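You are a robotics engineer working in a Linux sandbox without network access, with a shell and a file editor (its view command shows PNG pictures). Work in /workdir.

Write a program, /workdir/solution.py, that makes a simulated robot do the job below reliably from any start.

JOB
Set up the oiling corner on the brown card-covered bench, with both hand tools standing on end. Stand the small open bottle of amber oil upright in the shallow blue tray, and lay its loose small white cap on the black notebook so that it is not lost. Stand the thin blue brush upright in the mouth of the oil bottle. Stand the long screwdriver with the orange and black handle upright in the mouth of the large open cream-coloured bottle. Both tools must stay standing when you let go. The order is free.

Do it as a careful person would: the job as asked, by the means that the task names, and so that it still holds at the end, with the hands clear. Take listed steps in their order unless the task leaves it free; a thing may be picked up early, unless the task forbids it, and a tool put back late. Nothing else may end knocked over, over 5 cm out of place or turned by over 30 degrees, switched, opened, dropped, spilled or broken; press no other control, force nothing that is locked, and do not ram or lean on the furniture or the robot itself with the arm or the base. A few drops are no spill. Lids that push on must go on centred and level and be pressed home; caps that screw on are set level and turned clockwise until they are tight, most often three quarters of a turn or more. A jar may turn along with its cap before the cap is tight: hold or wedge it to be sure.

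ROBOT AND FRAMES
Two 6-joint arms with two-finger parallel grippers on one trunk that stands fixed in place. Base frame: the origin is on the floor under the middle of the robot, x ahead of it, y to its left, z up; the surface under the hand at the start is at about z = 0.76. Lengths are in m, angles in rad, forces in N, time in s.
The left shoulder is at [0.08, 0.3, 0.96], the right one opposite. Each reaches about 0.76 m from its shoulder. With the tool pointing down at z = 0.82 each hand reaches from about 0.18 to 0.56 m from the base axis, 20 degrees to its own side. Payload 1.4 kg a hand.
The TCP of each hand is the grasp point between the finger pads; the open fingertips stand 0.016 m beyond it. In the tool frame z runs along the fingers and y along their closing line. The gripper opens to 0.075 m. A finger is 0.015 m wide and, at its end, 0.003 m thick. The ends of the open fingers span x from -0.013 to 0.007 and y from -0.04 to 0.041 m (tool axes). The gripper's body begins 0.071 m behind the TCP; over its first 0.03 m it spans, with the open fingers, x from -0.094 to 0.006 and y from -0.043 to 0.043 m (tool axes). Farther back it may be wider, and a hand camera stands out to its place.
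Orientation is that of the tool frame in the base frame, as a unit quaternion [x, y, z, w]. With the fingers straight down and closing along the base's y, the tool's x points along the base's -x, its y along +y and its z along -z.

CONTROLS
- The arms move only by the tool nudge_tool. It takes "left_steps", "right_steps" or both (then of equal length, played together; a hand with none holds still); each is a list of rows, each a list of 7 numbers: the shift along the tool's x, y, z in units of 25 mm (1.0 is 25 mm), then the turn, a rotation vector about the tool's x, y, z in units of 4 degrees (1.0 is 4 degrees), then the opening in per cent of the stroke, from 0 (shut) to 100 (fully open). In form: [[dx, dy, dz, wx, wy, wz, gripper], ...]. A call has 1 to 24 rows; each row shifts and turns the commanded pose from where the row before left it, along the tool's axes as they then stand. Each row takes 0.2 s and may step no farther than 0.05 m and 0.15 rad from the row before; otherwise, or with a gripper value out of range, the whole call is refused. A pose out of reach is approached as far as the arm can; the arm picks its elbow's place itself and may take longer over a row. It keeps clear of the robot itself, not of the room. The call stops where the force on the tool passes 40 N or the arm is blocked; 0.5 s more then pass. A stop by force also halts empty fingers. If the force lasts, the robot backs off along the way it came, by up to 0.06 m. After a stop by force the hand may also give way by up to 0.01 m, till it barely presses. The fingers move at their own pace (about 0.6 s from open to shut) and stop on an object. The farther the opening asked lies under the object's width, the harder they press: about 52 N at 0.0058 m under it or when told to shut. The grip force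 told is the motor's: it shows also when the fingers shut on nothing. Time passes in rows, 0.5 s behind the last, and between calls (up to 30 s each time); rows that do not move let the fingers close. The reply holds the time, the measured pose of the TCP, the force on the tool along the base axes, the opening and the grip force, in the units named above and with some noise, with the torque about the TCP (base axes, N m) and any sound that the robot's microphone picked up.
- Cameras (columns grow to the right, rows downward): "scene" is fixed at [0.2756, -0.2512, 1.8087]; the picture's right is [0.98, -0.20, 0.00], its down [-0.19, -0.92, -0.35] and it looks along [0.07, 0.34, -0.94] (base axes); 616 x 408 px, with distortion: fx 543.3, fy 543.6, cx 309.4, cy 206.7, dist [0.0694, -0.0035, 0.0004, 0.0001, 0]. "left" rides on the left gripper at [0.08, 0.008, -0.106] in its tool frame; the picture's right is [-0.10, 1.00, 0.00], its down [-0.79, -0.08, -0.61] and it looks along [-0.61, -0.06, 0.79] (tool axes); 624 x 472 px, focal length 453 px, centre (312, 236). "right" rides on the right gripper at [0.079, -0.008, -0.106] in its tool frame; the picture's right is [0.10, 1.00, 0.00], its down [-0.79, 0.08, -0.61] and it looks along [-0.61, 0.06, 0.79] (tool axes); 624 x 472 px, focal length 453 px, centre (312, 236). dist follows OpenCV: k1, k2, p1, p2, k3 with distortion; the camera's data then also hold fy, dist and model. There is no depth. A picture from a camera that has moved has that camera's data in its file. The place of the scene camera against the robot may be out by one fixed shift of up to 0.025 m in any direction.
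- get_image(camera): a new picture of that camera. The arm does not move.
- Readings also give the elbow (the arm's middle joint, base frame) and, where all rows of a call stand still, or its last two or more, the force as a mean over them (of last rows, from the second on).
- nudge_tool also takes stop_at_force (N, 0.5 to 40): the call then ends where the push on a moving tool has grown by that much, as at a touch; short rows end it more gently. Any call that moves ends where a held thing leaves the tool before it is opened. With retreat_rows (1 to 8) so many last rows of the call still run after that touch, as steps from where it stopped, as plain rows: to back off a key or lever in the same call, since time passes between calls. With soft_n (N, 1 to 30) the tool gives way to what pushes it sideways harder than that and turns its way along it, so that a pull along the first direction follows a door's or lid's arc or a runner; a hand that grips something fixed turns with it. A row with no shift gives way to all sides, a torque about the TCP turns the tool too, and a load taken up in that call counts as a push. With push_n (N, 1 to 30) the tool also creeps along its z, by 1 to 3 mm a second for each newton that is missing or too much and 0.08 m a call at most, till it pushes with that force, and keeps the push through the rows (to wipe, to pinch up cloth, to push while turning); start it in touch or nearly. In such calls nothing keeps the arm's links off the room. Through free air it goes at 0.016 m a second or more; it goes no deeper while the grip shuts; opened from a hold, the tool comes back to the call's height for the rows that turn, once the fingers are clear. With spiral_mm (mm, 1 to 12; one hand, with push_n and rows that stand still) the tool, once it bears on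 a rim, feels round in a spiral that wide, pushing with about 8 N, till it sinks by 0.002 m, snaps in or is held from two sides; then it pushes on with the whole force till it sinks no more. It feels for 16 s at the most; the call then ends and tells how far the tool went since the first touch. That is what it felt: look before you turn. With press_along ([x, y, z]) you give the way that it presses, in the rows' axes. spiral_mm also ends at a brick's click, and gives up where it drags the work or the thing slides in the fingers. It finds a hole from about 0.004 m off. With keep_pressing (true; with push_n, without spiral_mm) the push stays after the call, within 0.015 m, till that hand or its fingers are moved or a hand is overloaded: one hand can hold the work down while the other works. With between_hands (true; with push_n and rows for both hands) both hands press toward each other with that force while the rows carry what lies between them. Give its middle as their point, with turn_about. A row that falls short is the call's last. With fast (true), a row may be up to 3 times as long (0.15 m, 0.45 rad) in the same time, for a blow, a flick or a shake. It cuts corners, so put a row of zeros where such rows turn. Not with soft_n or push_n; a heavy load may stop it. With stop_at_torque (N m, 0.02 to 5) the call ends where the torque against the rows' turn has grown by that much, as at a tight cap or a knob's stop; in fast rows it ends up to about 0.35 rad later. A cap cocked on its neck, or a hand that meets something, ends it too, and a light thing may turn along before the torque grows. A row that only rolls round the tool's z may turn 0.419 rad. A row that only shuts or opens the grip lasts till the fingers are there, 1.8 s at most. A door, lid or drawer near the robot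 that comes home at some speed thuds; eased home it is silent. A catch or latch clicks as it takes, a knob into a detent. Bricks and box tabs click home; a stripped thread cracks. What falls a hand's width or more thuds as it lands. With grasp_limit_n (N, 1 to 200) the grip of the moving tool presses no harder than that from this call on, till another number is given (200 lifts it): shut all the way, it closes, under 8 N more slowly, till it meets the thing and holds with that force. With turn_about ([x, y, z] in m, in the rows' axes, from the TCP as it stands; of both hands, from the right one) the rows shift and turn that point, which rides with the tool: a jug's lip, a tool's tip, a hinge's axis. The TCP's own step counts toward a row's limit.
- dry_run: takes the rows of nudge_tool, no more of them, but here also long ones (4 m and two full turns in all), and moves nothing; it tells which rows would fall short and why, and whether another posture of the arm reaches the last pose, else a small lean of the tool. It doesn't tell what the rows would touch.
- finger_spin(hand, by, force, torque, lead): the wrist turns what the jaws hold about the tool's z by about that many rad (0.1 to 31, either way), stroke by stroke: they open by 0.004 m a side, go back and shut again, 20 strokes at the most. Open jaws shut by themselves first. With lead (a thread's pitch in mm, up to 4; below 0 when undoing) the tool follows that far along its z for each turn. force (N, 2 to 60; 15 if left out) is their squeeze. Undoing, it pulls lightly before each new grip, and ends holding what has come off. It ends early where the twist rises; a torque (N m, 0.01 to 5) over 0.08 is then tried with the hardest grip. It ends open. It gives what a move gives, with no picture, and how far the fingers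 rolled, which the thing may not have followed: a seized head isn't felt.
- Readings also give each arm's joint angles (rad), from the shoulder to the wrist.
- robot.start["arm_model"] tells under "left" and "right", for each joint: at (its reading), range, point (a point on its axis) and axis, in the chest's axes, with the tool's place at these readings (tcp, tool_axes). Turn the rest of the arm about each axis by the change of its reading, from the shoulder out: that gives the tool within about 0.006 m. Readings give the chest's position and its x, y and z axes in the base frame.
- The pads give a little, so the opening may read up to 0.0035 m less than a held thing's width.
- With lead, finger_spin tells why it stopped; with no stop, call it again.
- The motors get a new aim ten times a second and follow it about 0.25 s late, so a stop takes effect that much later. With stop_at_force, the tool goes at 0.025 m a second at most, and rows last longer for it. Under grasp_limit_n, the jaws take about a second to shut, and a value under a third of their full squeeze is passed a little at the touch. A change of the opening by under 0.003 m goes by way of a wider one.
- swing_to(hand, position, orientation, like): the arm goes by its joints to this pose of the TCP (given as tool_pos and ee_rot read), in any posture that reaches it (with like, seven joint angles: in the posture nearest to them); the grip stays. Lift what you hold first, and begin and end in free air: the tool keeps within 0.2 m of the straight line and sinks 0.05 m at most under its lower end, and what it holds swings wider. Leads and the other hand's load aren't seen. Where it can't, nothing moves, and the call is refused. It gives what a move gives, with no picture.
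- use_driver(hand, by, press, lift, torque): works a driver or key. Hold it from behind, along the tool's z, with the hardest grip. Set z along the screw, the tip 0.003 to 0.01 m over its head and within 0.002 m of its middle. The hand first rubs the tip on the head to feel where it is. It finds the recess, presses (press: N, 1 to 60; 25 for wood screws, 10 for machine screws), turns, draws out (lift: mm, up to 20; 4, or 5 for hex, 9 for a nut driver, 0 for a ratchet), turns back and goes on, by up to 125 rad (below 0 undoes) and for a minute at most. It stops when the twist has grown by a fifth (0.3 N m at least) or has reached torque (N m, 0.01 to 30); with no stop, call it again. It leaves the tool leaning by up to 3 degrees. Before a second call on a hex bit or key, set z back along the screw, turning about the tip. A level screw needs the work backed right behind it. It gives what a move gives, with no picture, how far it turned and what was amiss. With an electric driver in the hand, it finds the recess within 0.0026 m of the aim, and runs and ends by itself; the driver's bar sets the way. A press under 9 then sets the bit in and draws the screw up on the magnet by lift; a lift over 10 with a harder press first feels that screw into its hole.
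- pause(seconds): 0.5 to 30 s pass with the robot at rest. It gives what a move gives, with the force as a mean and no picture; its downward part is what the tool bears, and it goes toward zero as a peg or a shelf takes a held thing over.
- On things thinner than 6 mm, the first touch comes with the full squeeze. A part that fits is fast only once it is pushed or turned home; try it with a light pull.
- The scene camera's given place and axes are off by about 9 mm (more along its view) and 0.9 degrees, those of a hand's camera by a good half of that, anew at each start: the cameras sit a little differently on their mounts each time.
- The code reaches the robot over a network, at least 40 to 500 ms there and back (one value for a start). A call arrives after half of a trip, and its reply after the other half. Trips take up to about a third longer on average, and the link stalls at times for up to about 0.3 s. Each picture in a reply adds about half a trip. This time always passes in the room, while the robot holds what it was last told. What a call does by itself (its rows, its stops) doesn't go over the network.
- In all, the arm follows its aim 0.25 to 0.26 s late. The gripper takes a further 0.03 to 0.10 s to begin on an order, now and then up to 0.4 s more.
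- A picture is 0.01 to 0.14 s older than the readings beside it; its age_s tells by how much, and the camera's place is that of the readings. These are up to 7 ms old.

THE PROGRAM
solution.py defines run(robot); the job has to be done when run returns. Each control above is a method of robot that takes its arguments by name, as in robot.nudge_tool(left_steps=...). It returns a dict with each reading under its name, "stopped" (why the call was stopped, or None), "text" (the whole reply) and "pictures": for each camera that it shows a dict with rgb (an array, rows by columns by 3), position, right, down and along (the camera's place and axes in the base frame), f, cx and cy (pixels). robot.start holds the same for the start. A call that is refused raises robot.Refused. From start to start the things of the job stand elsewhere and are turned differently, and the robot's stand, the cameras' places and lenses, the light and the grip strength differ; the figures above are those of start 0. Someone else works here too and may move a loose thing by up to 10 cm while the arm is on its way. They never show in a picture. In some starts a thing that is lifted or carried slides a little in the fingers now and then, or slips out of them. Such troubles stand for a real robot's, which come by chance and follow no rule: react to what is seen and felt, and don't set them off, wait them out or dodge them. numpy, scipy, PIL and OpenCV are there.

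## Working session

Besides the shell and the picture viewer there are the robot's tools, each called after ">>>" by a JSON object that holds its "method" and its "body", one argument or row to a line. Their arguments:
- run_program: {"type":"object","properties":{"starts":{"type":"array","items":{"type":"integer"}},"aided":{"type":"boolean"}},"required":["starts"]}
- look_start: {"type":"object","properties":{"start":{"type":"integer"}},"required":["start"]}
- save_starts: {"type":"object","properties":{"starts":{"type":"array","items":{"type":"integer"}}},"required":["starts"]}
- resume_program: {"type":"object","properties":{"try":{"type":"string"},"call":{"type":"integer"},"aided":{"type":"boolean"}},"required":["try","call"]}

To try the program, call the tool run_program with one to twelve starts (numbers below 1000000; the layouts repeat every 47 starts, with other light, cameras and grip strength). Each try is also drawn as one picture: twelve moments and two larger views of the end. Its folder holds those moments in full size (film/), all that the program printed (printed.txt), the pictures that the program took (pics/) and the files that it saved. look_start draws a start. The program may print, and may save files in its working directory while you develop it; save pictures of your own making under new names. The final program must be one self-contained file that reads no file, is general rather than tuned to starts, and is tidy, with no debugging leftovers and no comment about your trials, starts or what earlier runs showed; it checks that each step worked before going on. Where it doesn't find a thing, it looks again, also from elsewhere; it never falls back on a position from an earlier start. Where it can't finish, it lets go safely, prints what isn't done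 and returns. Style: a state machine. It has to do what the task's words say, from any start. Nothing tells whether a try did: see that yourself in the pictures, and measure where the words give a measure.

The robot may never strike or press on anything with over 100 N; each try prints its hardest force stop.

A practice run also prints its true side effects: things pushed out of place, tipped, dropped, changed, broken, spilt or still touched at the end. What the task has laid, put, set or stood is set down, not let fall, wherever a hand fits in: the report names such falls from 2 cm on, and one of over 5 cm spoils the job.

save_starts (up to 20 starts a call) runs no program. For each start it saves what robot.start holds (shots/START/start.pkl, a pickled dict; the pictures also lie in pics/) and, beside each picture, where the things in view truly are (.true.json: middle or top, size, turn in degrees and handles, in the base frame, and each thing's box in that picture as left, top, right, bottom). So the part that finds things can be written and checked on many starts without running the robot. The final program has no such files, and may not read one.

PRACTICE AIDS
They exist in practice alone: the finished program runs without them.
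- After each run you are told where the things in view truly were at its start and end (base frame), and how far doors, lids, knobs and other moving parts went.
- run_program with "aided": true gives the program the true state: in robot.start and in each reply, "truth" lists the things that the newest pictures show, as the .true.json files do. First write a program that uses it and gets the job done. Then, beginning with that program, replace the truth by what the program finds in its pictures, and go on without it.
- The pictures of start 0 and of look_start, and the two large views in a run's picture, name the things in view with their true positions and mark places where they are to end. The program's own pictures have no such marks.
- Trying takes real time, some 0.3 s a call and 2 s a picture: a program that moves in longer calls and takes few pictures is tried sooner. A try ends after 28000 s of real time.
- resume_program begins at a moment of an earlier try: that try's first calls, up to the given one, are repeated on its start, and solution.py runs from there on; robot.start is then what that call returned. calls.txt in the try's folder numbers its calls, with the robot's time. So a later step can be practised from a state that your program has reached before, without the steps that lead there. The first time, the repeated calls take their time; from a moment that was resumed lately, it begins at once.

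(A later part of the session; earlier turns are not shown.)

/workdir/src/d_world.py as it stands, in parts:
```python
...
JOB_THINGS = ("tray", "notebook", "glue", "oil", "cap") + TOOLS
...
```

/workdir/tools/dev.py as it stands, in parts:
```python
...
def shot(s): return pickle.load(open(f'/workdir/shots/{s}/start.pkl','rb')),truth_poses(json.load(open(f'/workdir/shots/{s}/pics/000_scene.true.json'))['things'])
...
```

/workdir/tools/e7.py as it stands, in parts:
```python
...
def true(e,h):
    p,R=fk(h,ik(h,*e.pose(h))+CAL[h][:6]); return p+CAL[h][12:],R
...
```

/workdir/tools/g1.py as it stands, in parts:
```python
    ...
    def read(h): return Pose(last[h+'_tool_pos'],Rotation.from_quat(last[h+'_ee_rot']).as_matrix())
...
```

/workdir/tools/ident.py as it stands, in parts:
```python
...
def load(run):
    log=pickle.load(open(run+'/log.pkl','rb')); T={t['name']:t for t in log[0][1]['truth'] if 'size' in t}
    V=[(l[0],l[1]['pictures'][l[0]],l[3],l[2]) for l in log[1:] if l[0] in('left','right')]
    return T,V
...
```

```bash
cd /workdir && cat src/g_job.py tools/tail.py tools/build.sh tools/ed.py
```

```text
# ------------------------------------------------------------------ the job

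STEPS = {"cap": "laying the white cap on the notebook", "oil": "standing the oil bottle in the tray",
         "brush": "standing the brush in the oil bottle", "screwdriver": "standing the screwdriver in the cream bottle"}
FROM_ABOVE, FROM_ASIDE = np.radians([40, 80]), np.radians([22, 55])
MOST_FAILURES, MOST_ROUNDS = 6, 45


def parked(hand):
    return backward(hand, Pose([0.24, 0.52 * SIDE[hand], 1.04], spin(2, 0.9 * SIDE[hand]) @ spin(1, 2.75)))


class Job:
    """The state machine. Each state is a method that returns the next one, and raises Trouble if its step failed."""

    def __init__(self, robot):
        self.robot, self.world = robot, World(robot.start)
        self.arms = Arms(robot, self.world)
        self.done, self.in_sight, self.failures = set(), set(), collections.Counter()
        self.name = self.move = self.bench = self.glue_home = self.way_out = None
        self.rounds, self.rechecked, self.views = 0, False, []

    def run(self):
        state = self.clear_the_view
        while state:
            try:
                state = state()
            except Trouble as trouble:
                print(f"{state.__name__}: {trouble}")
                self.failures[self.name] += 1
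                self.rounds += 1
                state = self.recover if self.rounds < MOST_ROUNDS + 8 else None
        for name, step in STEPS.items():
            if name not in self.done:
                print("Not done:", step)

    # ---- looking and going

    def look(self, camera, missing=()):
        return self.world.observe(camera, self.robot.get_image(camera=camera)["pictures"][camera], missing)

    def look_over(self):
        self.in_sight = self.look("scene", [name for name in KINDS if name not in self.world.kinds])

    def points_of(self, name):
        """Points that should be in a picture of a thing."""
        kind = self.world.kinds[name]
        ends = np.array([kind.points.min(0), kind.points.max(0)]) - kind.middle
        return self.world[name].to_world(kind.middle + ends * ([1, 0, 0] if name in TOOLS else [0.5, 0, 1]))

    def look_at(self, hands, points, elevations, names, reserved=NO_BALLS, missing=()):
        """Take a picture of some points from a viewpoint unlike those in self.views; returns the things seen."""
        options = [view for hand in hands
                   for view in Planner(self.world, hand, reserved).viewpoints(points, elevations, self.views, names)]
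        for _, hand, q, way in sorted(options, key=lambda view: -view[0]):
            route = Planner(self.world, hand).free_route(q, hand_balls(STROKE))
            if route is not None:
                self.arms.grip(hand, STROKE)
                self.arms.travel(hand, route)
                self.views.append((q, way))
                return self.look(hand, missing)
        return set()

    def inspect(self, name):
        """Whether a hand's camera finds a thing about where it is expected; a standing tool is measured twice."""
        self.views, standing, sightings = [], self.world.free(name), 0
        for _ in range(4):
            names = [name, GOALS[name].support] if standing else [name]
            sightings += name in self.look_at(SIDE, self.points_of(name), FROM_ASIDE if standing else FROM_ABOVE, names)
            if sightings > standing:
                break
        return sightings > 0

    def search_for(self, name):
        """Look for a thing all over the bench, and for a tool also in its bottle."""
        self.world.forget(name)
        self.park()
        if name in self.look("scene", [name]):
            return True
        if name in TOOLS and GOALS[name].support in self.world.kinds:
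            self.world.stand(name, GOALS[name].placed(self.world)[0])
            if self.inspect(name):
                return True
            self.world.forget(name)
        for x, y in ((0.35, -0.1), (0.52, -0.2), (0.35, 0.15), (0.5, 0.0), (0.62, -0.25), (0.32, -0.28)):
            self.views = []
            if name in self.look_at(SIDE, np.array([[x, y, BENCH + 0.05]]), FROM_ABOVE, [], missing=[name]):
                return True
        return False

    def park(self, hands=SIDE):
        """Bring empty hands out of the way, one after the other."""
        for hand in list(hands) * 2:
            if norm(self.world.q[hand] - parked(hand)) > 0.1:
                route = Planner(self.world, hand).free_route(parked(hand), self.world.tool_balls(hand))
                if route is not None:
                    self.arms.travel(hand, route)
        if any(norm(self.world.q[hand] - parked(hand)) > 0.1 for hand in hands):
            raise Trouble("no clear way to the side")

    def lean(self, name):
        return np.arccos(np.clip(-self.world[name].r[2, 0], -1, 1))

    def in_place(self, name):
        world, support = self.world, GOALS[name].support
        if name not in world.kinds or support not in world.kinds:
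            return False
        if name not in TOOLS:
            return world.inside(support, world[name].p[None], 0.02)[0]
        point, height = (BRUSH_END + 0.015, OIL_MOUTH) if name == "brush" else (0.0, GLUE_MOUTH)
        off = world[support].to_local(world[name].to_world(np.array([[point, 0, 0]])))[0] - UP * height
        upright = np.radians(25 if name == "brush" or self.failures["reseating"] > 1 else 13)
        return norm(off[:2]) < 0.011 and abs(off[2]) < 0.012 and self.lean(name) < upright

    def check_hold(self):
        move = self.move
        if not -0.0075 < self.world.width[move.hand] - move.hold.width < 0.005:
            raise Trouble(f"the fingers don't hold the {KINDS[move.name].label}")

    def end_pose(self, height):
        """The TCP's pose with the held thing at some height over its end."""
        move = self.move
        return move.goal.placed(self.world)[move.end].shifted(UP * height) @ self.world.held[move.hand][1].inverse()

    def watch(self):
        """Measure the held thing against its goal with the other hand's camera, from two sides."""
        world, move = self.world, self.move
        end = move.goal.placed(world)[move.end]
        points = np.vstack([self.points_of(move.name).mean(0), self.points_of(move.name)[1], end.p])
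        if move.name in TOOLS and move.goal.on_end:
            points[2, 2] = self.points_of(move.goal.support)[1, 2]
            points[1, 2] = max(points[1:, 2])
        sweep = [world.arm_balls(move.hand, world.joints_for(move.hand, tcp), hand_balls(move.hold.opening)) for tcp in (
            self.end_pose(0.0), self.end_pose(0.05), self.end_pose(0.0).shifted(-APPROACH * self.end_pose(0.0).r[:, 2]))]
        reserved, names = np.vstack([np.column_stack(balls) for balls in sweep]), [move.name, move.goal.support]
        self.views = self.views[-1:]
        sightings = [self.look("scene")] + [self.look(other(move.hand)) for _ in self.views]
        needed = 2 if move.goal.on_end else 1
        for _ in range(4):
            if sum(move.name in seen for seen in sightings[1:]) >= needed:
                break
            sightings.append(self.look_at([other(move.hand)], points, FROM_ASIDE, names, reserved))
        self.check_hold()
        for name in names[not move.goal.on_end:]:
            if name and not any(name in seen for seen in sightings):
                raise Trouble(f"the {KINDS[name].label} is not to be seen at the goal")

    # ---- states

    def clear_the_view(self):
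        for hand in SIDE:
            self.world.view(hand, self.robot.start["pictures"][hand])
            self.arms.glide(hand, self.world.tcp(hand).shifted(UP * 0.12), 0.035)
            self.arms.travel(hand, np.linspace(self.world.q[hand], parked(hand), 30))
        return self.survey

    def survey(self):
        """Find the things, then look at them with both hands, which shows the errors of the arms and cameras."""
        for _ in range(2):
            self.look_over()
        for name in JOB_THINGS:
            if name not in self.world.kinds:
                self.search_for(name)
        known = [name for name in JOB_THINGS if name in self.world.kinds]
        for hand in SIDE:
            self.park()
            self.views = []
            for name in ("tray", "glue", "brush", "oil", "screwdriver"):
                if name in known:
                    self.look_at([hand], self.points_of(name), FROM_ABOVE, [name])
        corners = [self.world[name].to_world(KINDS[name].points)[:, :2] for name in known]
        self.bench = cv2.convexHull(np.vstack(corners + [[[0.4, 0.0]]]).astype(np.float32))
        return self.choose

    def choose(self):
        """Pick the next step. Steps that keep failing wait for the others; at the end all are checked once more."""
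        self.move, self.rounds = None, self.rounds + 1
        self.park()
        self.look_over()
        self.done = {name for name in self.done if self.in_place(name)}
        if len(self.done) == len(STEPS) and not self.rechecked:
            self.done, self.rechecked = {"screwdriver"}, True
        left = [name for name in STEPS if name not in self.done and self.failures[name] < MOST_FAILURES]
        if not left or self.rounds > MOST_ROUNDS:
            return None
        self.name = "oil" if "oil" in left and "cap" not in left else min(left, key=lambda name: self.failures[name] // 3)
        return self.find

    def find(self):
        """Make sure of where the thing and its goal are, and see whether it is there already."""
        for name in (GOALS[self.name].support, self.name):
            seen = name in self.in_sight and not self.world.free(name)
            if not (seen or name in self.world.kinds and self.inspect(name) or self.search_for(name)):
                raise Trouble(f"the {KINDS[name].label} is nowhere to be seen")
        if self.in_place(self.name):
            self.done.add(self.name)
            return self.choose
        self.failures["reseating"] += self.world.free(self.name)
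        return self.plan

    def plan(self):
        world = self.world
        self.park()
        if "glue" in world.kinds and (self.glue_home is None or norm(world["glue"].p - self.glue_home.p) > 0.048):
            self.glue_home = world["glue"]
        self.move = best_move(world, self.name, GOALS[self.name])
        merit = self.move.merit if self.move else -np.inf
        if merit < EASY and self.failures["preparing " + self.name] < 2:
            first = preparing_move(world, self.name, merit + 0.25, self.bench, self.glue_home)
            self.failures["preparing " + self.name] += first is not None
            self.move = first or self.move
        if not self.move:
            raise Trouble(f"there is no room for {STEPS[self.name]}")
        return self.reach

    def reach(self):
        """Bring the open fingers round the thing, looking on the way whether it is still there."""
        world, arms, move = self.world, self.arms, self.move
        planner = Planner(world, move.hand)
        route, planned = planner.route_to_take(move), planner.grip_pose(move)
        if route is None:
            raise Trouble("no clear way to the " + KINDS[move.name].label)
        arms.grip(move.hand, move.hold.opening)
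        arms.travel(move.hand, route)
        if move.name not in self.look("scene") | self.look(move.hand):
            raise Trouble(f"the {KINDS[move.name].label} is not where it was")
        for share in (1.0, 0.4):
            tcp = planner.grip_pose(move)
            if norm(planned.step_to(tcp) * [1, 1, 1, 0.1, 0.1, 0.1]) > 0.015 or planner.ease(
                    tcp[None], move.away, move.hold.opening, planner.obstacles())[0] < -0.15:
                raise Trouble(f"things have moved about the {KINDS[move.name].label}")
            arms.settle(move.hand, tcp.shifted(move.away * share), 0.003)
            self.way_out = move.hand, tcp.shifted(move.away)
            if share < 1:
                self.look(move.hand)
        tcp = planner.grip_pose(move)
        arms.settle(move.hand, tcp.shifted(move.away * 0.15), 0.0012)
        press = 0.0015 if move.name == "brush" and not world.free("brush") else 0.0
        if arms.settle(move.hand, tcp.shifted(-UP * press), 0.002 + press, 2) > 0.008:
            raise Trouble("something is in the fingers' way")
        return self.grasp

    def grasp(self):
        world, arms, move = self.world, self.arms, self.move
        planner = Planner(world, move.hand)
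        planned, lift = planner.grip_pose(move), planner.lift(move.name)
        arms.grip(move.hand, 0, move.hold.squeeze)
        self.check_hold()
        grip = (planned.inverse() @ world[move.name]).shifted(world.tcp(move.hand).to_local(planned.p[None])[0] * [1, 0, 1])
        world.take(move.hand, move.name, grip)
        self.way_out = move.hand, world.tcp(move.hand).shifted(UP * lift)
        arms.settle(*self.way_out, 0.004, 2)
        self.way_out = None
        self.check_hold()
        self.look(move.hand)
        return self.carry

    def carry(self):
        """Bring the held thing over the pose of its goal that suits the grip best."""
        world, move = self.world, self.move
        planner, grip = Planner(world, move.hand), world.held[move.hand][1]
        merits = planner.merits(move.name, move.hold, grip, move.goal, world.tcp(move.hand))
        for end in np.argsort(-merits)[[0, 1, 3, 6, 10, 15]] if len(merits) > 15 else np.argsort(-merits):
            self.move = move._replace(end=end)
            route = planner.carrying_route(self.move, grip, world[move.name]) if merits[end] > -np.inf else None
            if route is not None:
                self.arms.travel(move.hand, route)
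                self.check_hold()
                self.look(move.hand)
                self.views = []
                return self.align
        raise Trouble(f"no clear way for the {KINDS[move.name].label}")

    def align(self):
        """Correct the held thing's pose over its goal until what is seen agrees with it."""
        world, move = self.world, self.move
        planner = Planner(world, move.hand)
        for _ in range(3):
            before = move.goal.placed(world)[move.end]
            self.watch()
            moved = norm(move.goal.placed(world)[move.end].p - before.p) > 0.012
            if moved or planner.ease_of_placing(move.name, move.hold, self.end_pose(0.0)[None], move.goal)[0] < -0.1:
                self.rounds += 1
                if self.rounds > MOST_ROUNDS:
                    break
                self.park([other(move.hand)])
                return self.carry
            miss = self.arms.miss(move.hand, self.end_pose(move.goal.drop))
            self.arms.settle(move.hand, self.end_pose(move.goal.drop), 0.0015)
            if miss < 0.01 or not move.goal.on_end:
                return self.lower
        raise Trouble(f"the {KINDS[move.name].label} does not come to rest over its goal")

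    def lower(self):
        """Lower in short stretches. The screwdriver's collar is centred by sight just above the rim."""
        arms, move = self.arms, self.move
        self.way_out = move.hand, self.world.tcp(move.hand)
        for height in np.linspace(move.goal.drop, 0.009, 2 + int(move.goal.drop / 0.025))[1:]:
            if arms.settle(move.hand, self.end_pose(height), 0.002, 3) > 0.008:
                raise Trouble(f"the {KINDS[move.name].label} has met something")
        if move.name == "screwdriver" and move.goal.on_end:
            self.watch()
            arms.settle(move.hand, self.end_pose(0.005), 0.0008, 8)
        arms.settle(move.hand, self.end_pose(0.0), 0.0015, 2)
        self.check_hold()
        return self.let_go

    def let_go(self):
        world, move = self.world, self.move
        tcp, pose = world.tcp(move.hand), move.goal.placed(world)[move.end]
        self.way_out = move.hand, tcp.shifted(Planner(world, move.hand).way_back(move.name, move.hold, tcp[None], move.goal)[1][0])
        self.arms.grip(move.hand, move.hold.opening)
        del world.held[move.hand]
        if move.goal.on_end:
            world.stand(move.name, pose.shifted(-UP * BRUSH_DROP * (move.name == "brush")))
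        else:
            world.place(move.name, pose, 0.3)
        self.arms.glide(*self.way_out)
        self.way_out = None
        self.failures["put " + move.name] += 1
        if self.failures["put " + move.name] > 1:
            self.failures[self.name] += 1
        return self.choose

    def recover(self):
        """Back out of where the hand is. A thing that is still held goes on to its goal once more, or is put aside."""
        world, move = self.world, self.move
        way_out, self.way_out = self.way_out, None
        holding = move is not None and move.hand in world.held
        if holding and world.width[move.hand] < move.hold.width / 2:
            del world.held[move.hand]
            world.forget(move.name)
            holding = False
        if move and not holding:
            self.arms.grip(move.hand, move.hold.opening)
        if way_out:
            self.arms.glide(*way_out)
        if not holding:
            return self.choose if self.bench is not None else self.survey
        self.park([other(move.hand)])
        self.look("scene")
        if move.goal.support is None or self.failures[self.name] % 2 == 0:
            poses = spare_places(world, move.name, self.bench)
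            self.move = move._replace(goal=Goal(None, poses, 0.035, 3 * norm(poses.p - world[move.name].p)))
        return self.carry


def run(robot):
    Job(robot).run()


# ---- development only
import pickle,time as _time,traceback
_LOG=[]; _T0=_time.process_time(); _truth={}
def _snap(W):
    d={k:copy.deepcopy(v) for k,v in W.__dict__.items() if k not in('state','held','mounts','kinds','last_view')}
    d['state']={k:((v.p,v.r) if isinstance(v,Pose) else v) for k,v in W.state.items()}; d['mounts']={k:(v.p,v.r) for k,v in W.mounts.items()}
    d['held']={h:(n,g.p,g.r) for h,(n,g) in W.held.items()}; d['kinds']={n:(k is KINDS[n]) for n,k in W.kinds.items()}; return d
class _Robot:
    def __init__(s,r): s.r=r; s.start=r.start; s.Refused=r.Refused; s.n=0; s.t=0
    def nudge_tool(s,**k):
        s.n+=1; a=s.r.nudge_tool(**k); s.t=a['time']; s.last=a; return a
    def get_image(s,**k):
        s.n+=1; a=s.r.get_image(**k); s.truth=a.get('truth'); s.pic=a['pictures'][k['camera']]; return a
def _look(self,camera,missing=()):
    before=_snap(self.world); seen=_look0(self,camera,missing); W=self.world; r=self.robot
    p={k:v for k,v in r.pic.items() if k!='rgb'}; p['jpg']=None
    i=sum(e[0]=='look' for e in _LOG); c=W.last_view.camera
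    _LOG.append(('look',r.n,camera,list(missing),p,before,_snap(W),r.truth,seen,(c.p,c.r)))
    print('   L%d c%d %s'%(i,r.n,camera[0]),' '.join('%s%s%.2f/%.1f'%(n[:3],'!' if m else '+' if n in seen else '-',sc,sh) for n,(sc,sh,m) in W.report.items() if sh>.2 and(n in JOB_THINGS or m))); return seen
_look0=Job.look; Job.look=_look
def _wrap(n):
    f=getattr(Job,n)
    def g(self):
        m=self.move; print('%s %s c%d t%.0f cpu%.0f'%(n.upper(),self.name,self.robot.n,self.robot.t,_time.process_time()-_T0),('%s %s m%.2f w%d tilt%d'%(m.hand,m.name,m.merit,m.hold.width*1e3,np.degrees(np.arccos(-Planner(self.world,m.hand).grip_pose(m).r[2,2])))) if n=='reach' else ('width %.4f'%self.world.width[m.hand] if n in('carry','align','let_go') else ''),('lean %.1f'%np.degrees(self.lean('screwdriver'))) if n=='choose' and self.world.free('screwdriver') else '')
        _LOG.append(('state',self.robot.n,n,self.name,_snap(self.world))); return f(self)
    g.__name__=n; setattr(Job,n,g)
for _n in 'survey choose find plan reach grasp carry align lower let_go recover'.split(): _wrap(_n)
def _settle(self,hand,tcp,tol,tries=6):
    self.tr=[self.miss(hand,tcp)]; m=_settle0(self,hand,tcp,tol,tries); print('      settle %.1f:'%(tol*1e3),' '.join('%.1f'%(x*1e3) for x in self.tr),'strain %.1f'%(self.strain(hand)*1e3),'err',(self.world.tcp(hand).step_to(tcp)[:3]*-1e3).round(1)); return m
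def _glide(self,hand,tcp,pace=0.012):
    _glide0(self,hand,tcp,pace); self.tr=getattr(self,'tr',[])+[self.miss(hand,tcp)]
def _travel(self,hand,path,pace=None):
    q0,a0,h0=self.world.q[hand],self.aim[hand],self.heading[hand]
    try: _travel0(self,hand,path,pace)
    finally: _LOG.append(('move',self.robot.n,hand,q0,a0,h0,path[-1],self.aim[hand],self.heading[hand],self.world.q[hand],self.robot.last[hand+'_ft_force'],self.world.width[hand]))
_settle0,_glide0,_travel0=Arms.settle,Arms.glide,Arms.travel; Arms.settle,Arms.glide,Arms.travel=_settle,_glide,_travel
def run(robot):
    try: Job(_Robot(robot)).run()
    except Exception: traceback.print_exc(file=__import__('sys').stdout)
    finally: pickle.dump(_LOG,open('log.pkl','wb'))
#!/bin/bash
# build.sh [final]
cd /workdir; cat src/*.py > solution.py; [ "$1" = final ] || cat tools/tail.py >> solution.py; python -c "import ast;ast.parse(open('solution.py').read())" && wc -l solution.py
def ed(f,*pairs):
    import glob
    p=glob.glob('/workdir/src/'+f+'_*.py')[0] if len(f)==1 else f; s=open(p).read()
    for a,b in zip(pairs[::2],pairs[1::2]):
        assert s.count(a)==1,(s.count(a),a); s=s.replace(a,b)
    open(p,'w').write(s)
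```

```bash
cd /workdir && cat tools/lg.py tools/t_plan.py tools/dev.py tools/t_scene.py; ls runs
```

```text
exec(open('/workdir/tools/dev.py').read())
class Run:
    def __init__(s,d):
        s.d=sorted(glob.glob('/workdir/runs/'+d+'*'))[-1] if not d.startswith('/') else d; s.log=pickle.load(open(s.d+'/log.pkl','rb')); s.L=[e for e in s.log if e[0]=='look']; s.M=[e for e in s.log if e[0]=='move']; s.S=[e for e in s.log if e[0]=='state']
        s.pics=sorted(f for f in glob.glob(s.d+'/pics/*.png') if not f.split('/')[-1].startswith('000'))
    def pic(s,i): return dict(s.L[i][4],rgb=cv2.imread(s.pics[i])[...,::-1])
    def world(s,i,after=False): return restore(s.L[i][6 if after else 5])
    def truth(s,i): return {NAMES[t['name']]:t for t in s.L[i][7] or [] if t['name'] in NAMES and 'size' in t and not(t['name']=='lid' and t['centre'][2]>.94)}
    def redo(s,i):
        W=s.world(i); seen=W.observe(s.L[i][2],s.pic(i),s.L[i][3]); return W,seen
    def view(s,i):
        W=s.world(i,True); v=View(s.pic(i),Pose(*s.L[i][9])); v.judge_tones(W.cards.get(s.L[i][2])); return W,v
    def show(s,i,z=1): W,v=s.view(i); return label(overlay(v,{n:W[n] for n in W.kinds},z),'L%d'%i)
    def crop(s,i,n,size=260,span=None,lines=True): W,v=s.view(i); return label(crop(v,{n:W[n] for n in W.kinds},n,size,span,lines=lines),'L%d'%i)
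def restore(d):
    W=World.__new__(World); W.__dict__.update(copy.deepcopy(d)); W.state={k:Pose(*v) if isinstance(v,tuple) else v for k,v in d['state'].items()}; W.mounts={k:Pose(*v) for k,v in d['mounts'].items()}
    W.held={h:(n,Pose(p,r)) for h,(n,p,r) in d['held'].items()}; W.kinds={n:KINDS[n] if k else BRUSH_END_ONLY for n,k in d['kinds'].items()}; return W
def rep(W,seen): return ' '.join('%s%s%.2f/%.1f'%(n[:3],'!' if m else '+' if n in seen else '-',sc,sh) for n,(sc,sh,m) in W.report.items() if sh>.2)
def save(ims,name,cols=5): cv2.imwrite(f'/workdir/viz/{name}.png',grid(ims,cols))
exec(open('/workdir/tools/dev.py').read())
def world_of(s):
    st,T=shot(s); W=World(st)
    for n in KINDS:
        if n in T: W.place(n,T[n])
    for h in SIDE: W.q[h]=backward(h,Pose([.22,.5*SIDE[h],1.03],spin(2,.9*SIDE[h])@spin(1,np.pi)))
    return W,T
if __name__=='__main__':
  for s in eval(sys.argv[1]):
    W,T=world_of(s); line='%2d'%s; t0=time.time()
    for n in('cap','oil','brush','screwdriver'):
        g=GOALS[n]; c=sorted(sum((Planner(W,h).takes(n,g) for h in SIDE),[]),key=lambda x:-x[0]); txt=' none'; end=g.placed(W)[0]
        for i,(m,t,e) in enumerate(c[:6]):
            P=Planner(W,t.hand); tcp=grips(n,W[n],t.hold)[0][t.choice]; G=tcp.inverse()@W[n]
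            r1=P.free_route(W.q[t.hand],W.joints_for(t.hand,tcp.shifted(t.away)),hand_balls(t.hold.opening))
            r2=P.carrying_route(n,t.hold,G,W[n].shifted(UP*P.lift(n)),e.shifted(UP*g.drop)) if r1 is not None else None
            txt=' noroute%d'%(r1 is None)
            if r2 is not None:
                txt=' %s#%d %.2f w%d t%3d z%d'%(t.hand[0],i,m,t.hold.width*1e3,np.degrees(np.arccos(-tcp.r[2,2])),1e3*((W.tcp(t.hand,r2)@G).p[:,2].max()-BENCH)); end=e; break
        line+=' | '+n[:3]+txt; W.place(n,end)
    print(line,'%.0fs'%(time.time()-t0),flush=True)
import glob,pickle,json,time,sys
def src(upto='z'): return ''.join(open(f).read() for f in sorted(glob.glob('/workdir/src/*.py')) if f.split('/')[-1][0]<=upto)
exec(compile(src(),'/workdir/src/all','exec'))
np.set_printoptions(precision=3,suppress=True,linewidth=200)
NAMES={'bobbin tray':'tray','tally book':'notebook','lid':'cap','small oil bottle':'oil','large glue bottle':'glue','small lint brush':'brush','cross screwdriver':'screwdriver','masking tape roll':'tape','red basket':'basket'}
def truth_poses(things):
    T={}
    for t in things:
        n=NAMES.get(t['name'])
        if n and 'size' in t and not(n=='cap' and t['centre'][2]>.9): T[n]=Pose([*t['centre'][:2],t['centre'][2] if n in('brush','screwdriver') else t['foot_top_z'][0] if t['foot_top_z'][0]>.763 else BENCH],spin(2,np.radians(t['yaw'])))
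    if 'brush' in T: T['brush']=T['brush']@Pose([-.0125,0,0])
    if 'tray' in T:
        p=T['tray'].p
        for n,o,y in(('tape',(-.038,-.21),0),('basket',(.157,.186),108),('shoe',(.215,-.05),10),('water',(.242,-.283),0)): T.setdefault(n,Pose(p+[*o,0],spin(2,np.radians(y))))
    return T
def shot(s): return pickle.load(open(f'/workdir/shots/{s}/start.pkl','rb')),truth_poses(json.load(open(f'/workdir/shots/{s}/pics/000_scene.true.json'))['things'])
def cam_of(p): u,_,v=np.linalg.svd(np.stack([p['right'],p['down'],p['along']],1)); return Pose(p['position'],u@v)
def grid(ims,cols=3):
    h=max(i.shape[0] for i in ims); w=max(i.shape[1] for i in ims); W=np.zeros((h*((len(ims)+cols-1)//cols),w*cols,3),np.uint8)
    for k,i in enumerate(ims): W[h*(k//cols):h*(k//cols)+i.shape[0],w*(k%cols):w*(k%cols)+i.shape[1]]=i
    return W
def overlay(v,poses,z=1,col=(0,255,0),im=None,cam=None):
    if im is None: im=cv2.resize(np.clip(v.image*(.6+.4*v.open[...,None]),0,255).astype(np.uint8)[...,::-1],None,fx=z,fy=z,interpolation=cv2.INTER_CUBIC)
    for n,P in poses.items():
        for pts,tone,c,_ in KINDS[n].outlines:
            if tone.startswith('all') or (cam or v.camera).to_local(P.to_world(pts))[:,2].min()<.02: continue
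            u=(v.project(P.to_world(pts))+.5)*z-.5; cv2.polylines(im,[np.round(cv2.convexHull(u.astype(np.float32))*16).astype(np.int32)],True,col,1,cv2.LINE_AA,4)
    return im
def crop(v,poses,n,size=260,span=None,cam=None,lines=True):
    P=poses[n]; c=P.to_world(KINDS[n].points).mean(0); u=v.project(c[None])[0]; k=int((span or max(norm(KINDS[n].points-KINDS[n].points.mean(0)).max()*1.15,.03))/v.pixel_size(c)); z=size/(2*k)
    im=np.pad(overlay(v,poses if lines else {},z,cam=cam),((size,size),(size,size),(0,0))); x,y=np.clip((u*z).astype(int)+size//2,0,[im.shape[1]-size,im.shape[0]-size]); return im[y:y+size,x:x+size].copy()
def label(im,t): cv2.putText(im,t,(2,14),0,.45,(0,255,255)); return im
exec(open('/workdir/tools/dev.py').read())
names=sys.argv[1].split(','); tm={n:0 for n in names}; R={n:[] for n in names}; bad=[]
for s in range(0,39,int(sys.argv[2])):
    d,T=shot(s); p=d['pictures']['scene']; v=View(p,cam_of(p))
    for h in SIDE:
        C,r=arm_balls(h,backward(h,Pose(d[h+'_tool_pos'],Rotation.from_quat(d[h+'_ee_rot']).as_matrix())),hand_balls(.075))
        for c,rr in zip(C,r): v.cover(c+discs((0,2*rr+.02)))
    v.judge_tones(None); off=v.search(KINDS['tray'],T['tray'],.06,.1)[1].p-T['tray'].p
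    def outside(X):
        ok=np.ones(len(X),bool)
        for m in('basket','notebook','tray'):
            if m!=n: ok&=(abs(T[m].shifted(off).to_local(X)[:,:2])>np.array(KINDS[m].blocks[0][:2])/2).any(1)
        return ok
    for n in names:
        t=time.time(); k=KINDS[n]; sc,P=v.search(k,Pose([.5,0,BENCH+k.rest]),(.33,.42),np.pi,allowed=outside); tm[n]+=time.time()-t
        e=P.p-T[n].p-off; ok=norm(e[:2])<(.04 if n in('basket','shoe','water') else .022)
        dy=abs((P.step_to(T[n])[5]+k.period/2)%k.period-k.period/2) if k.period else 0
        s2=v.search(k,Pose([.5,0,BENCH+k.rest]),(.33,.42),np.pi,allowed=lambda X:outside(X)&(norm((X-T[n].p-off)[:,:2])>max(.04,k.radius*.8)))[0] if s%3==0 else np.nan
        R[n].append((sc,ok,s2,dy,s))
        if not ok or dy>.4: bad.append(label(crop(v,{n:P},n,200,.12),'%d %s %.2f found'%(s,n,sc))); bad.append(label(crop(v,{n:T[n].shifted(off)},n,200,.12),'true %.2f'%v.search(k,T[n].shifted(off),.015,.1)[0]))
for n in names:
    r=np.array(R[n],float); ok=r[:,1]>0
    print('%-12s %.2fs ok %d'%(n,tm[n]/len(r),ok.sum()),'scores',np.percentile(r[ok,0],[0,10,50,100]),'false',np.nanpercentile(r[:,2],[50,100]),'wrong',[(int(r[i,4]),round(float(r[i,0]),2)) for i in np.where(~ok)[0]],'yaw bad',r[ok&(r[:,3]>.4),4])
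if bad: cv2.imwrite('/workdir/viz/%s.png'%sys.argv[3],grid(bad[:40],8))
002_start1
004_start0
005_start0
006_start0
007_start0
008_start0
009_start0
010_start0
011_start0
012_start0
013_start14
013_start21
013_start3
013_start33
013_start36
013_start8
014_start0
```

View /workdir/start0/pics/000_scene.png

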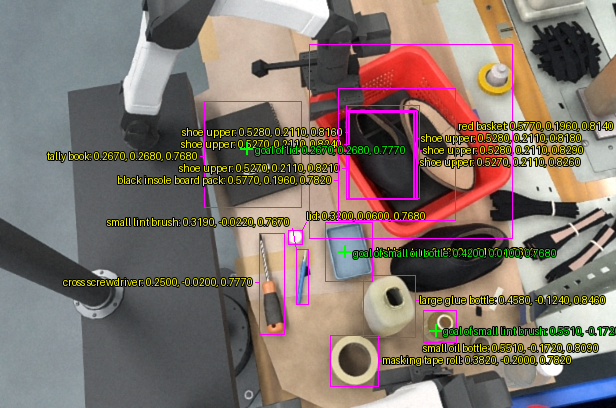

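```bash
cd /workdir && export OMP_NUM_THREADS=1 OPENBLAS_NUM_THREADS=1; cat > /tmp/a.py <<'E'
exec(open('/workdir/tools/dev.py').read())
for s in range(39):
    d,T=shot(s); t=T['tray'].p
    print(s,'tray',t[:2],'yaw %.0f'%np.degrees(np.arctan2(T['tray'].r[1,0],T['tray'].r[0,0])),' '.join('%s(%.2f,%.2f)'%(n[:3],*(T[n].p-t)[:2]) for n in JOB_THINGS[1:]),'maxx-tray %.3f'%(max(T[n].p[0] for n in JOB_THINGS)-t[0]))
E
python /tmp/a.py; python -c "
import json
for t in json.load(open('/workdir/shots/0/pics/000_scene.true.json'))['things']: print({k:v for k,v in t.items() if k!='box'})"
```

```text
0 tray [0.42 0.01] yaw 90 not(-0.15,0.26) glu(0.04,-0.13) oil(0.13,-0.18) cap(-0.10,0.05) bru(-0.11,-0.04) scr(-0.17,-0.03) maxx-tray 0.131
1 tray [0.47 0.01] yaw 90 not(-0.17,0.25) glu(0.04,-0.13) oil(0.15,-0.15) cap(-0.10,0.05) bru(-0.06,-0.10) scr(-0.18,-0.10) maxx-tray 0.153
2 tray [0.42 0.01] yaw 90 not(-0.16,0.21) glu(0.04,-0.13) oil(0.13,-0.20) cap(-0.10,0.05) bru(-0.13,-0.15) scr(-0.18,-0.06) maxx-tray 0.134
3 tray [ 0.42 -0.09] yaw 90 not(-0.12,0.21) glu(0.01,-0.11) oil(0.14,-0.23) cap(-0.10,0.05) bru(-0.10,-0.15) scr(-0.20,-0.02) maxx-tray 0.137
4 tray [ 0.42 -0.04] yaw 90 not(-0.13,0.27) glu(0.04,-0.13) oil(0.18,-0.17) cap(-0.10,0.05) bru(-0.17,-0.15) scr(-0.17,0.03) maxx-tray 0.180
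5 tray [ 0.47 -0.09] yaw 90 not(-0.14,0.24) glu(0.04,-0.13) oil(0.14,-0.14) cap(-0.10,0.05) bru(-0.12,-0.10) scr(-0.17,-0.01) maxx-tray 0.135
6 tray [ 0.47 -0.04] yaw 90 not(-0.18,0.27) glu(-0.01,-0.12) oil(0.11,-0.20) cap(-0.10,0.05) bru(-0.11,-0.14) scr(-0.17,-0.03) maxx-tray 0.110
7 tray [0.47 0.01] yaw 90 not(-0.17,0.24) glu(0.10,-0.24) oil(0.14,-0.15) cap(-0.10,0.05) bru(-0.06,-0.03) scr(-0.17,-0.00) maxx-tray 0.143
8 tray [ 0.52 -0.09] yaw 90 not(-0.12,0.21) glu(0.08,-0.20) oil(0.18,-0.15) cap(-0.10,0.05) bru(-0.09,-0.06) scr(-0.17,-0.03) maxx-tray 0.176
9 tray [0.52 0.01] yaw 90 not(-0.16,0.19) glu(0.08,-0.19) oil(0.18,-0.16) cap(-0.10,0.05) bru(-0.08,-0.13) scr(-0.18,-0.08) maxx-tray 0.177
10 tray [ 0.47 -0.09] yaw 90 not(-0.12,0.21) glu(0.04,-0.13) oil(0.14,-0.17) cap(-0.10,0.05) bru(-0.06,-0.14) scr(-0.18,-0.08) maxx-tray 0.137
11 tray [ 0.47 -0.09] yaw 90 not(-0.18,0.24) glu(0.03,-0.11) oil(0.13,-0.20) cap(-0.10,0.05) bru(-0.09,-0.07) scr(-0.15,-0.14) maxx-tray 0.131
12 tray [ 0.42 -0.04] yaw 90 not(-0.16,0.28) glu(0.04,-0.13) oil(0.14,-0.22) cap(-0.10,0.05) bru(-0.13,-0.03) scr(-0.19,-0.06) maxx-tray 0.137
13 tray [0.47 0.01] yaw 90 not(-0.12,0.21) glu(0.04,-0.13) oil(0.09,-0.23) cap(-0.10,0.05) bru(-0.08,-0.03) scr(-0.17,-0.07) maxx-tray 0.090
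14 tray [ 0.47 -0.04] yaw 90 not(-0.14,0.33) glu(0.08,-0.17) oil(0.18,-0.15) cap(-0.10,0.05) bru(-0.10,-0.05) scr(-0.17,-0.03) maxx-tray 0.176
15 tray [ 0.47 -0.04] yaw 90 not(-0.17,0.23) glu(0.09,-0.19) oil(0.14,-0.28) cap(-0.10,0.05) bru(-0.12,-0.05) scr(-0.20,-0.08) maxx-tray 0.137
16 tray [0.47 0.01] yaw 90 not(-0.15,0.23) glu(0.08,-0.16) oil(0.18,-0.15) cap(-0.10,0.05) bru(-0.10,-0.07) scr(-0.16,-0.01) maxx-tray 0.176
17 tray [ 0.47 -0.09] yaw 90 not(-0.16,0.26) glu(0.01,-0.11) oil(0.13,-0.22) cap(-0.10,0.05) bru(-0.10,-0.10) scr(-0.18,-0.09) maxx-tray 0.130
18 tray [ 0.42 -0.09] yaw 90 not(-0.14,0.21) glu(0.04,-0.13) oil(0.08,-0.25) cap(-0.10,0.05) bru(-0.08,-0.06) scr(-0.19,-0.06) maxx-tray 0.084
19 tray [ 0.42 -0.09] yaw 90 not(-0.12,0.21) glu(0.04,-0.13) oil(0.13,-0.15) cap(-0.10,0.05) bru(-0.12,-0.05) scr(-0.18,-0.06) maxx-tray 0.126
20 tray [ 0.52 -0.04] yaw 90 not(-0.15,0.24) glu(0.04,-0.13) oil(0.12,-0.26) cap(-0.10,0.05) bru(-0.09,-0.05) scr(-0.16,-0.10) maxx-tray 0.119
21 tray [ 0.47 -0.09] yaw 90 not(-0.12,0.21) glu(0.07,-0.18) oil(0.16,-0.17) cap(-0.10,0.05) bru(-0.04,-0.10) scr(-0.17,-0.12) maxx-tray 0.162
22 tray [ 0.42 -0.09] yaw 90 not(-0.16,0.32) glu(0.04,-0.13) oil(0.14,-0.24) cap(-0.10,0.05) bru(-0.08,-0.09) scr(-0.18,-0.13) maxx-tray 0.144
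23 tray [ 0.47 -0.04] yaw 90 not(-0.14,0.23) glu(-0.00,-0.12) oil(0.09,-0.25) cap(-0.10,0.05) bru(-0.06,-0.03) scr(-0.18,-0.06) maxx-tray 0.089
24 tray [0.47 0.01] yaw 90 not(-0.17,0.26) glu(0.04,-0.13) oil(0.14,-0.15) cap(-0.10,0.05) bru(-0.10,-0.11) scr(-0.19,0.00) maxx-tray 0.143
25 tray [ 0.52 -0.04] yaw 90 not(-0.12,0.21) glu(0.07,-0.18) oil(0.17,-0.15) cap(-0.10,0.05) bru(-0.07,-0.07) scr(-0.14,-0.13) maxx-tray 0.166
26 tray [ 0.47 -0.09] yaw 90 not(-0.17,0.27) glu(0.04,-0.13) oil(0.14,-0.20) cap(-0.10,0.05) bru(-0.11,-0.20) scr(-0.18,-0.01) maxx-tray 0.135
27 tray [ 0.52 -0.04] yaw 90 not(-0.16,0.22) glu(0.09,-0.21) oil(0.18,-0.17) cap(-0.10,0.05) bru(-0.08,-0.14) scr(-0.17,-0.13) maxx-tray 0.184
28 tray [0.47 0.01] yaw 90 not(-0.12,0.21) glu(0.06,-0.20) oil(0.15,-0.24) cap(-0.10,0.05) bru(-0.12,-0.02) scr(-0.18,-0.03) maxx-tray 0.145
29 tray [ 0.47 -0.09] yaw 90 not(-0.16,0.20) glu(0.08,-0.19) oil(0.18,-0.15) cap(-0.10,0.05) bru(-0.09,-0.08) scr(-0.16,-0.10) maxx-tray 0.176
30 tray [ 0.47 -0.04] yaw 90 not(-0.16,0.21) glu(0.04,-0.13) oil(0.13,-0.20) cap(-0.10,0.05) bru(-0.06,-0.01) scr(-0.15,-0.10) maxx-tray 0.126
31 tray [ 0.47 -0.04] yaw 90 not(-0.18,0.30) glu(0.04,-0.13) oil(0.13,-0.26) cap(-0.10,0.05) bru(-0.16,-0.11) scr(-0.18,0.04) maxx-tray 0.126
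32 tray [ 0.52 -0.09] yaw 90 not(-0.15,0.23) glu(0.10,-0.16) oil(0.10,-0.26) cap(-0.10,0.05) bru(-0.08,-0.07) scr(-0.20,-0.04) maxx-tray 0.100
33 tray [0.52 0.01] yaw 90 not(-0.16,0.27) glu(0.08,-0.21) oil(0.18,-0.15) cap(-0.10,0.05) bru(-0.13,-0.21) scr(-0.17,-0.03) maxx-tray 0.176
34 tray [ 0.47 -0.04] yaw 90 not(-0.16,0.24) glu(0.04,-0.13) oil(0.14,-0.23) cap(-0.10,0.05) bru(-0.07,-0.05) scr(-0.18,-0.08) maxx-tray 0.137
35 tray [ 0.47 -0.09] yaw 90 not(-0.15,0.23) glu(0.04,-0.13) oil(0.13,-0.20) cap(-0.10,0.05) bru(-0.07,-0.11) scr(-0.17,-0.02) maxx-tray 0.131
36 tray [0.47 0.01] yaw 90 not(-0.16,0.27) glu(0.08,-0.17) oil(0.18,-0.15) cap(-0.10,0.05) bru(-0.13,0.01) scr(-0.20,-0.02) maxx-tray 0.176
37 tray [ 0.47 -0.04] yaw 90 not(-0.16,0.23) glu(0.08,-0.15) oil(0.18,-0.16) cap(-0.10,0.05) bru(-0.09,-0.11) scr(-0.18,-0.02) maxx-tray 0.184
38 tray [ 0.47 -0.09] yaw 90 not(-0.19,0.19) glu(0.02,-0.11) oil(0.16,-0.15) cap(-0.10,0.05) bru(-0.09,-0.11) scr(-0.16,-0.12) maxx-tray 0.156
{'name': 'small oil bottle', 'centre': [0.551, -0.172, 0.809], 'size': [0.052, 0.052, 0.098], 'yaw': -110.0, 'tilt': 0, 'foot_top_z': [0.76, 0.858]}
{'name': 'bobbin tray', 'centre': [0.42, 0.01, 0.769], 'size': [0.11, 0.075, 0.016], 'yaw': 90.0, 'tilt': 0, 'foot_top_z': [0.761, 0.777]}
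{'name': 'small lint brush', 'centre': [0.319, -0.022, 0.767], 'size': [0.111, 0.009, 0.009], 'yaw': 71.0, 'tilt': 2, 'foot_top_z': [0.76, 0.774]}
{'name': 'cross screwdriver', 'centre': [0.25, -0.02, 0.777], 'size': [0.204, 0.034, 0.031], 'yaw': 90.0, 'tilt': 2, 'foot_top_z': [0.759, 0.795], 'handles': [[0.25, -0.077, 0.775]]}
{'name': 'large glue bottle', 'centre': [0.458, -0.124, 0.846], 'size': [0.088, 0.07, 0.172], 'yaw': 98.0, 'tilt': 0, 'foot_top_z': [0.76, 0.932]}
{'name': 'lid', 'centre': [0.32, 0.06, 0.768], 'size': [0.028, 0.028, 0.014], 'yaw': 90.0, 'tilt': 0, 'foot_top_z': [0.761, 0.775]}
{'name': 'tally book', 'centre': [0.267, 0.268, 0.768], 'size': [0.155, 0.21, 0.013], 'yaw': -172.0, 'tilt': 0, 'foot_top_z': [0.761, 0.774]}
{'name': 'masking tape roll', 'centre': [0.382, -0.2, 0.782], 'size': [0.086, 0.086, 0.045], 'yaw': 90.0, 'tilt': 0, 'foot_top_z': [0.76, 0.805]}
{'name': 'shoe upper', 'centre': [0.528, 0.211, 0.829], 'corners': [[0.478, 0.288, 0.814], [0.548, 0.088, 0.811], [0.583, 0.099, 0.811], [0.522, 0.303, 0.813]], 'top_z': 0.849, 'own_corners': [[0.536, 0.293, 0.813], [0.472, 0.272, 0.814], [0.517, 0.112, 0.813], [0.594, 0.137, 0.811]], 'lies_open': 1.0}
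{'name': 'shoe upper', 'centre': [0.527, 0.211, 0.826], 'corners': [[0.478, 0.288, 0.81], [0.548, 0.088, 0.809], [0.576, 0.088, 0.808], [0.522, 0.303, 0.811]], 'top_z': 0.846, 'own_corners': [[0.536, 0.293, 0.811], [0.472, 0.272, 0.81], [0.517, 0.112, 0.81], [0.593, 0.137, 0.809]], 'lies_open': 1.0}
{'name': 'shoe upper', 'centre': [0.527, 0.211, 0.824], 'corners': [[0.478, 0.289, 0.808], [0.548, 0.088, 0.806], [0.576, 0.088, 0.806], [0.522, 0.303, 0.808]], 'top_z': 0.844, 'own_corners': [[0.536, 0.293, 0.807], [0.472, 0.272, 0.808], [0.517, 0.112, 0.807], [0.593, 0.137, 0.807]], 'lies_open': 1.0}
{'name': 'shoe upper', 'centre': [0.527, 0.211, 0.821], 'corners': [[0.478, 0.289, 0.805], [0.548, 0.088, 0.804], [0.576, 0.088, 0.804], [0.522, 0.303, 0.805]], 'top_z': 0.841, 'own_corners': [[0.536, 0.293, 0.805], [0.472, 0.272, 0.805], [0.517, 0.112, 0.804], [0.593, 0.137, 0.804]], 'lies_open': 1.0}
{'name': 'shoe upper', 'centre': [0.528, 0.211, 0.818], 'corners': [[0.478, 0.289, 0.802], [0.549, 0.088, 0.802], [0.576, 0.088, 0.802], [0.522, 0.303, 0.802]], 'top_z': 0.839, 'own_corners': [[0.536, 0.293, 0.802], [0.472, 0.272, 0.802], [0.518, 0.112, 0.802], [0.593, 0.137, 0.802]], 'lies_open': 1.0}
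{'name': 'shoe upper', 'centre': [0.528, 0.211, 0.816], 'corners': [[0.478, 0.289, 0.8], [0.549, 0.088, 0.8], [0.576, 0.088, 0.8], [0.522, 0.303, 0.8]], 'top_z': 0.837, 'own_corners': [[0.536, 0.293, 0.8], [0.473, 0.272, 0.8], [0.518, 0.112, 0.8], [0.593, 0.137, 0.8]], 'lies_open': 1.0}
{'name': 'red basket', 'centre': [0.577, 0.196, 0.814], 'size': [0.36, 0.28, 0.107], 'yaw': 108.0, 'tilt': 0, 'foot_top_z': [0.761, 0.868]}
{'name': 'black insole board pack', 'centre': [0.577, 0.196, 0.782], 'size': [0.25, 0.17, 0.034], 'yaw': 108.0, 'tilt': 0, 'foot_top_z': [0.765, 0.799]}
```

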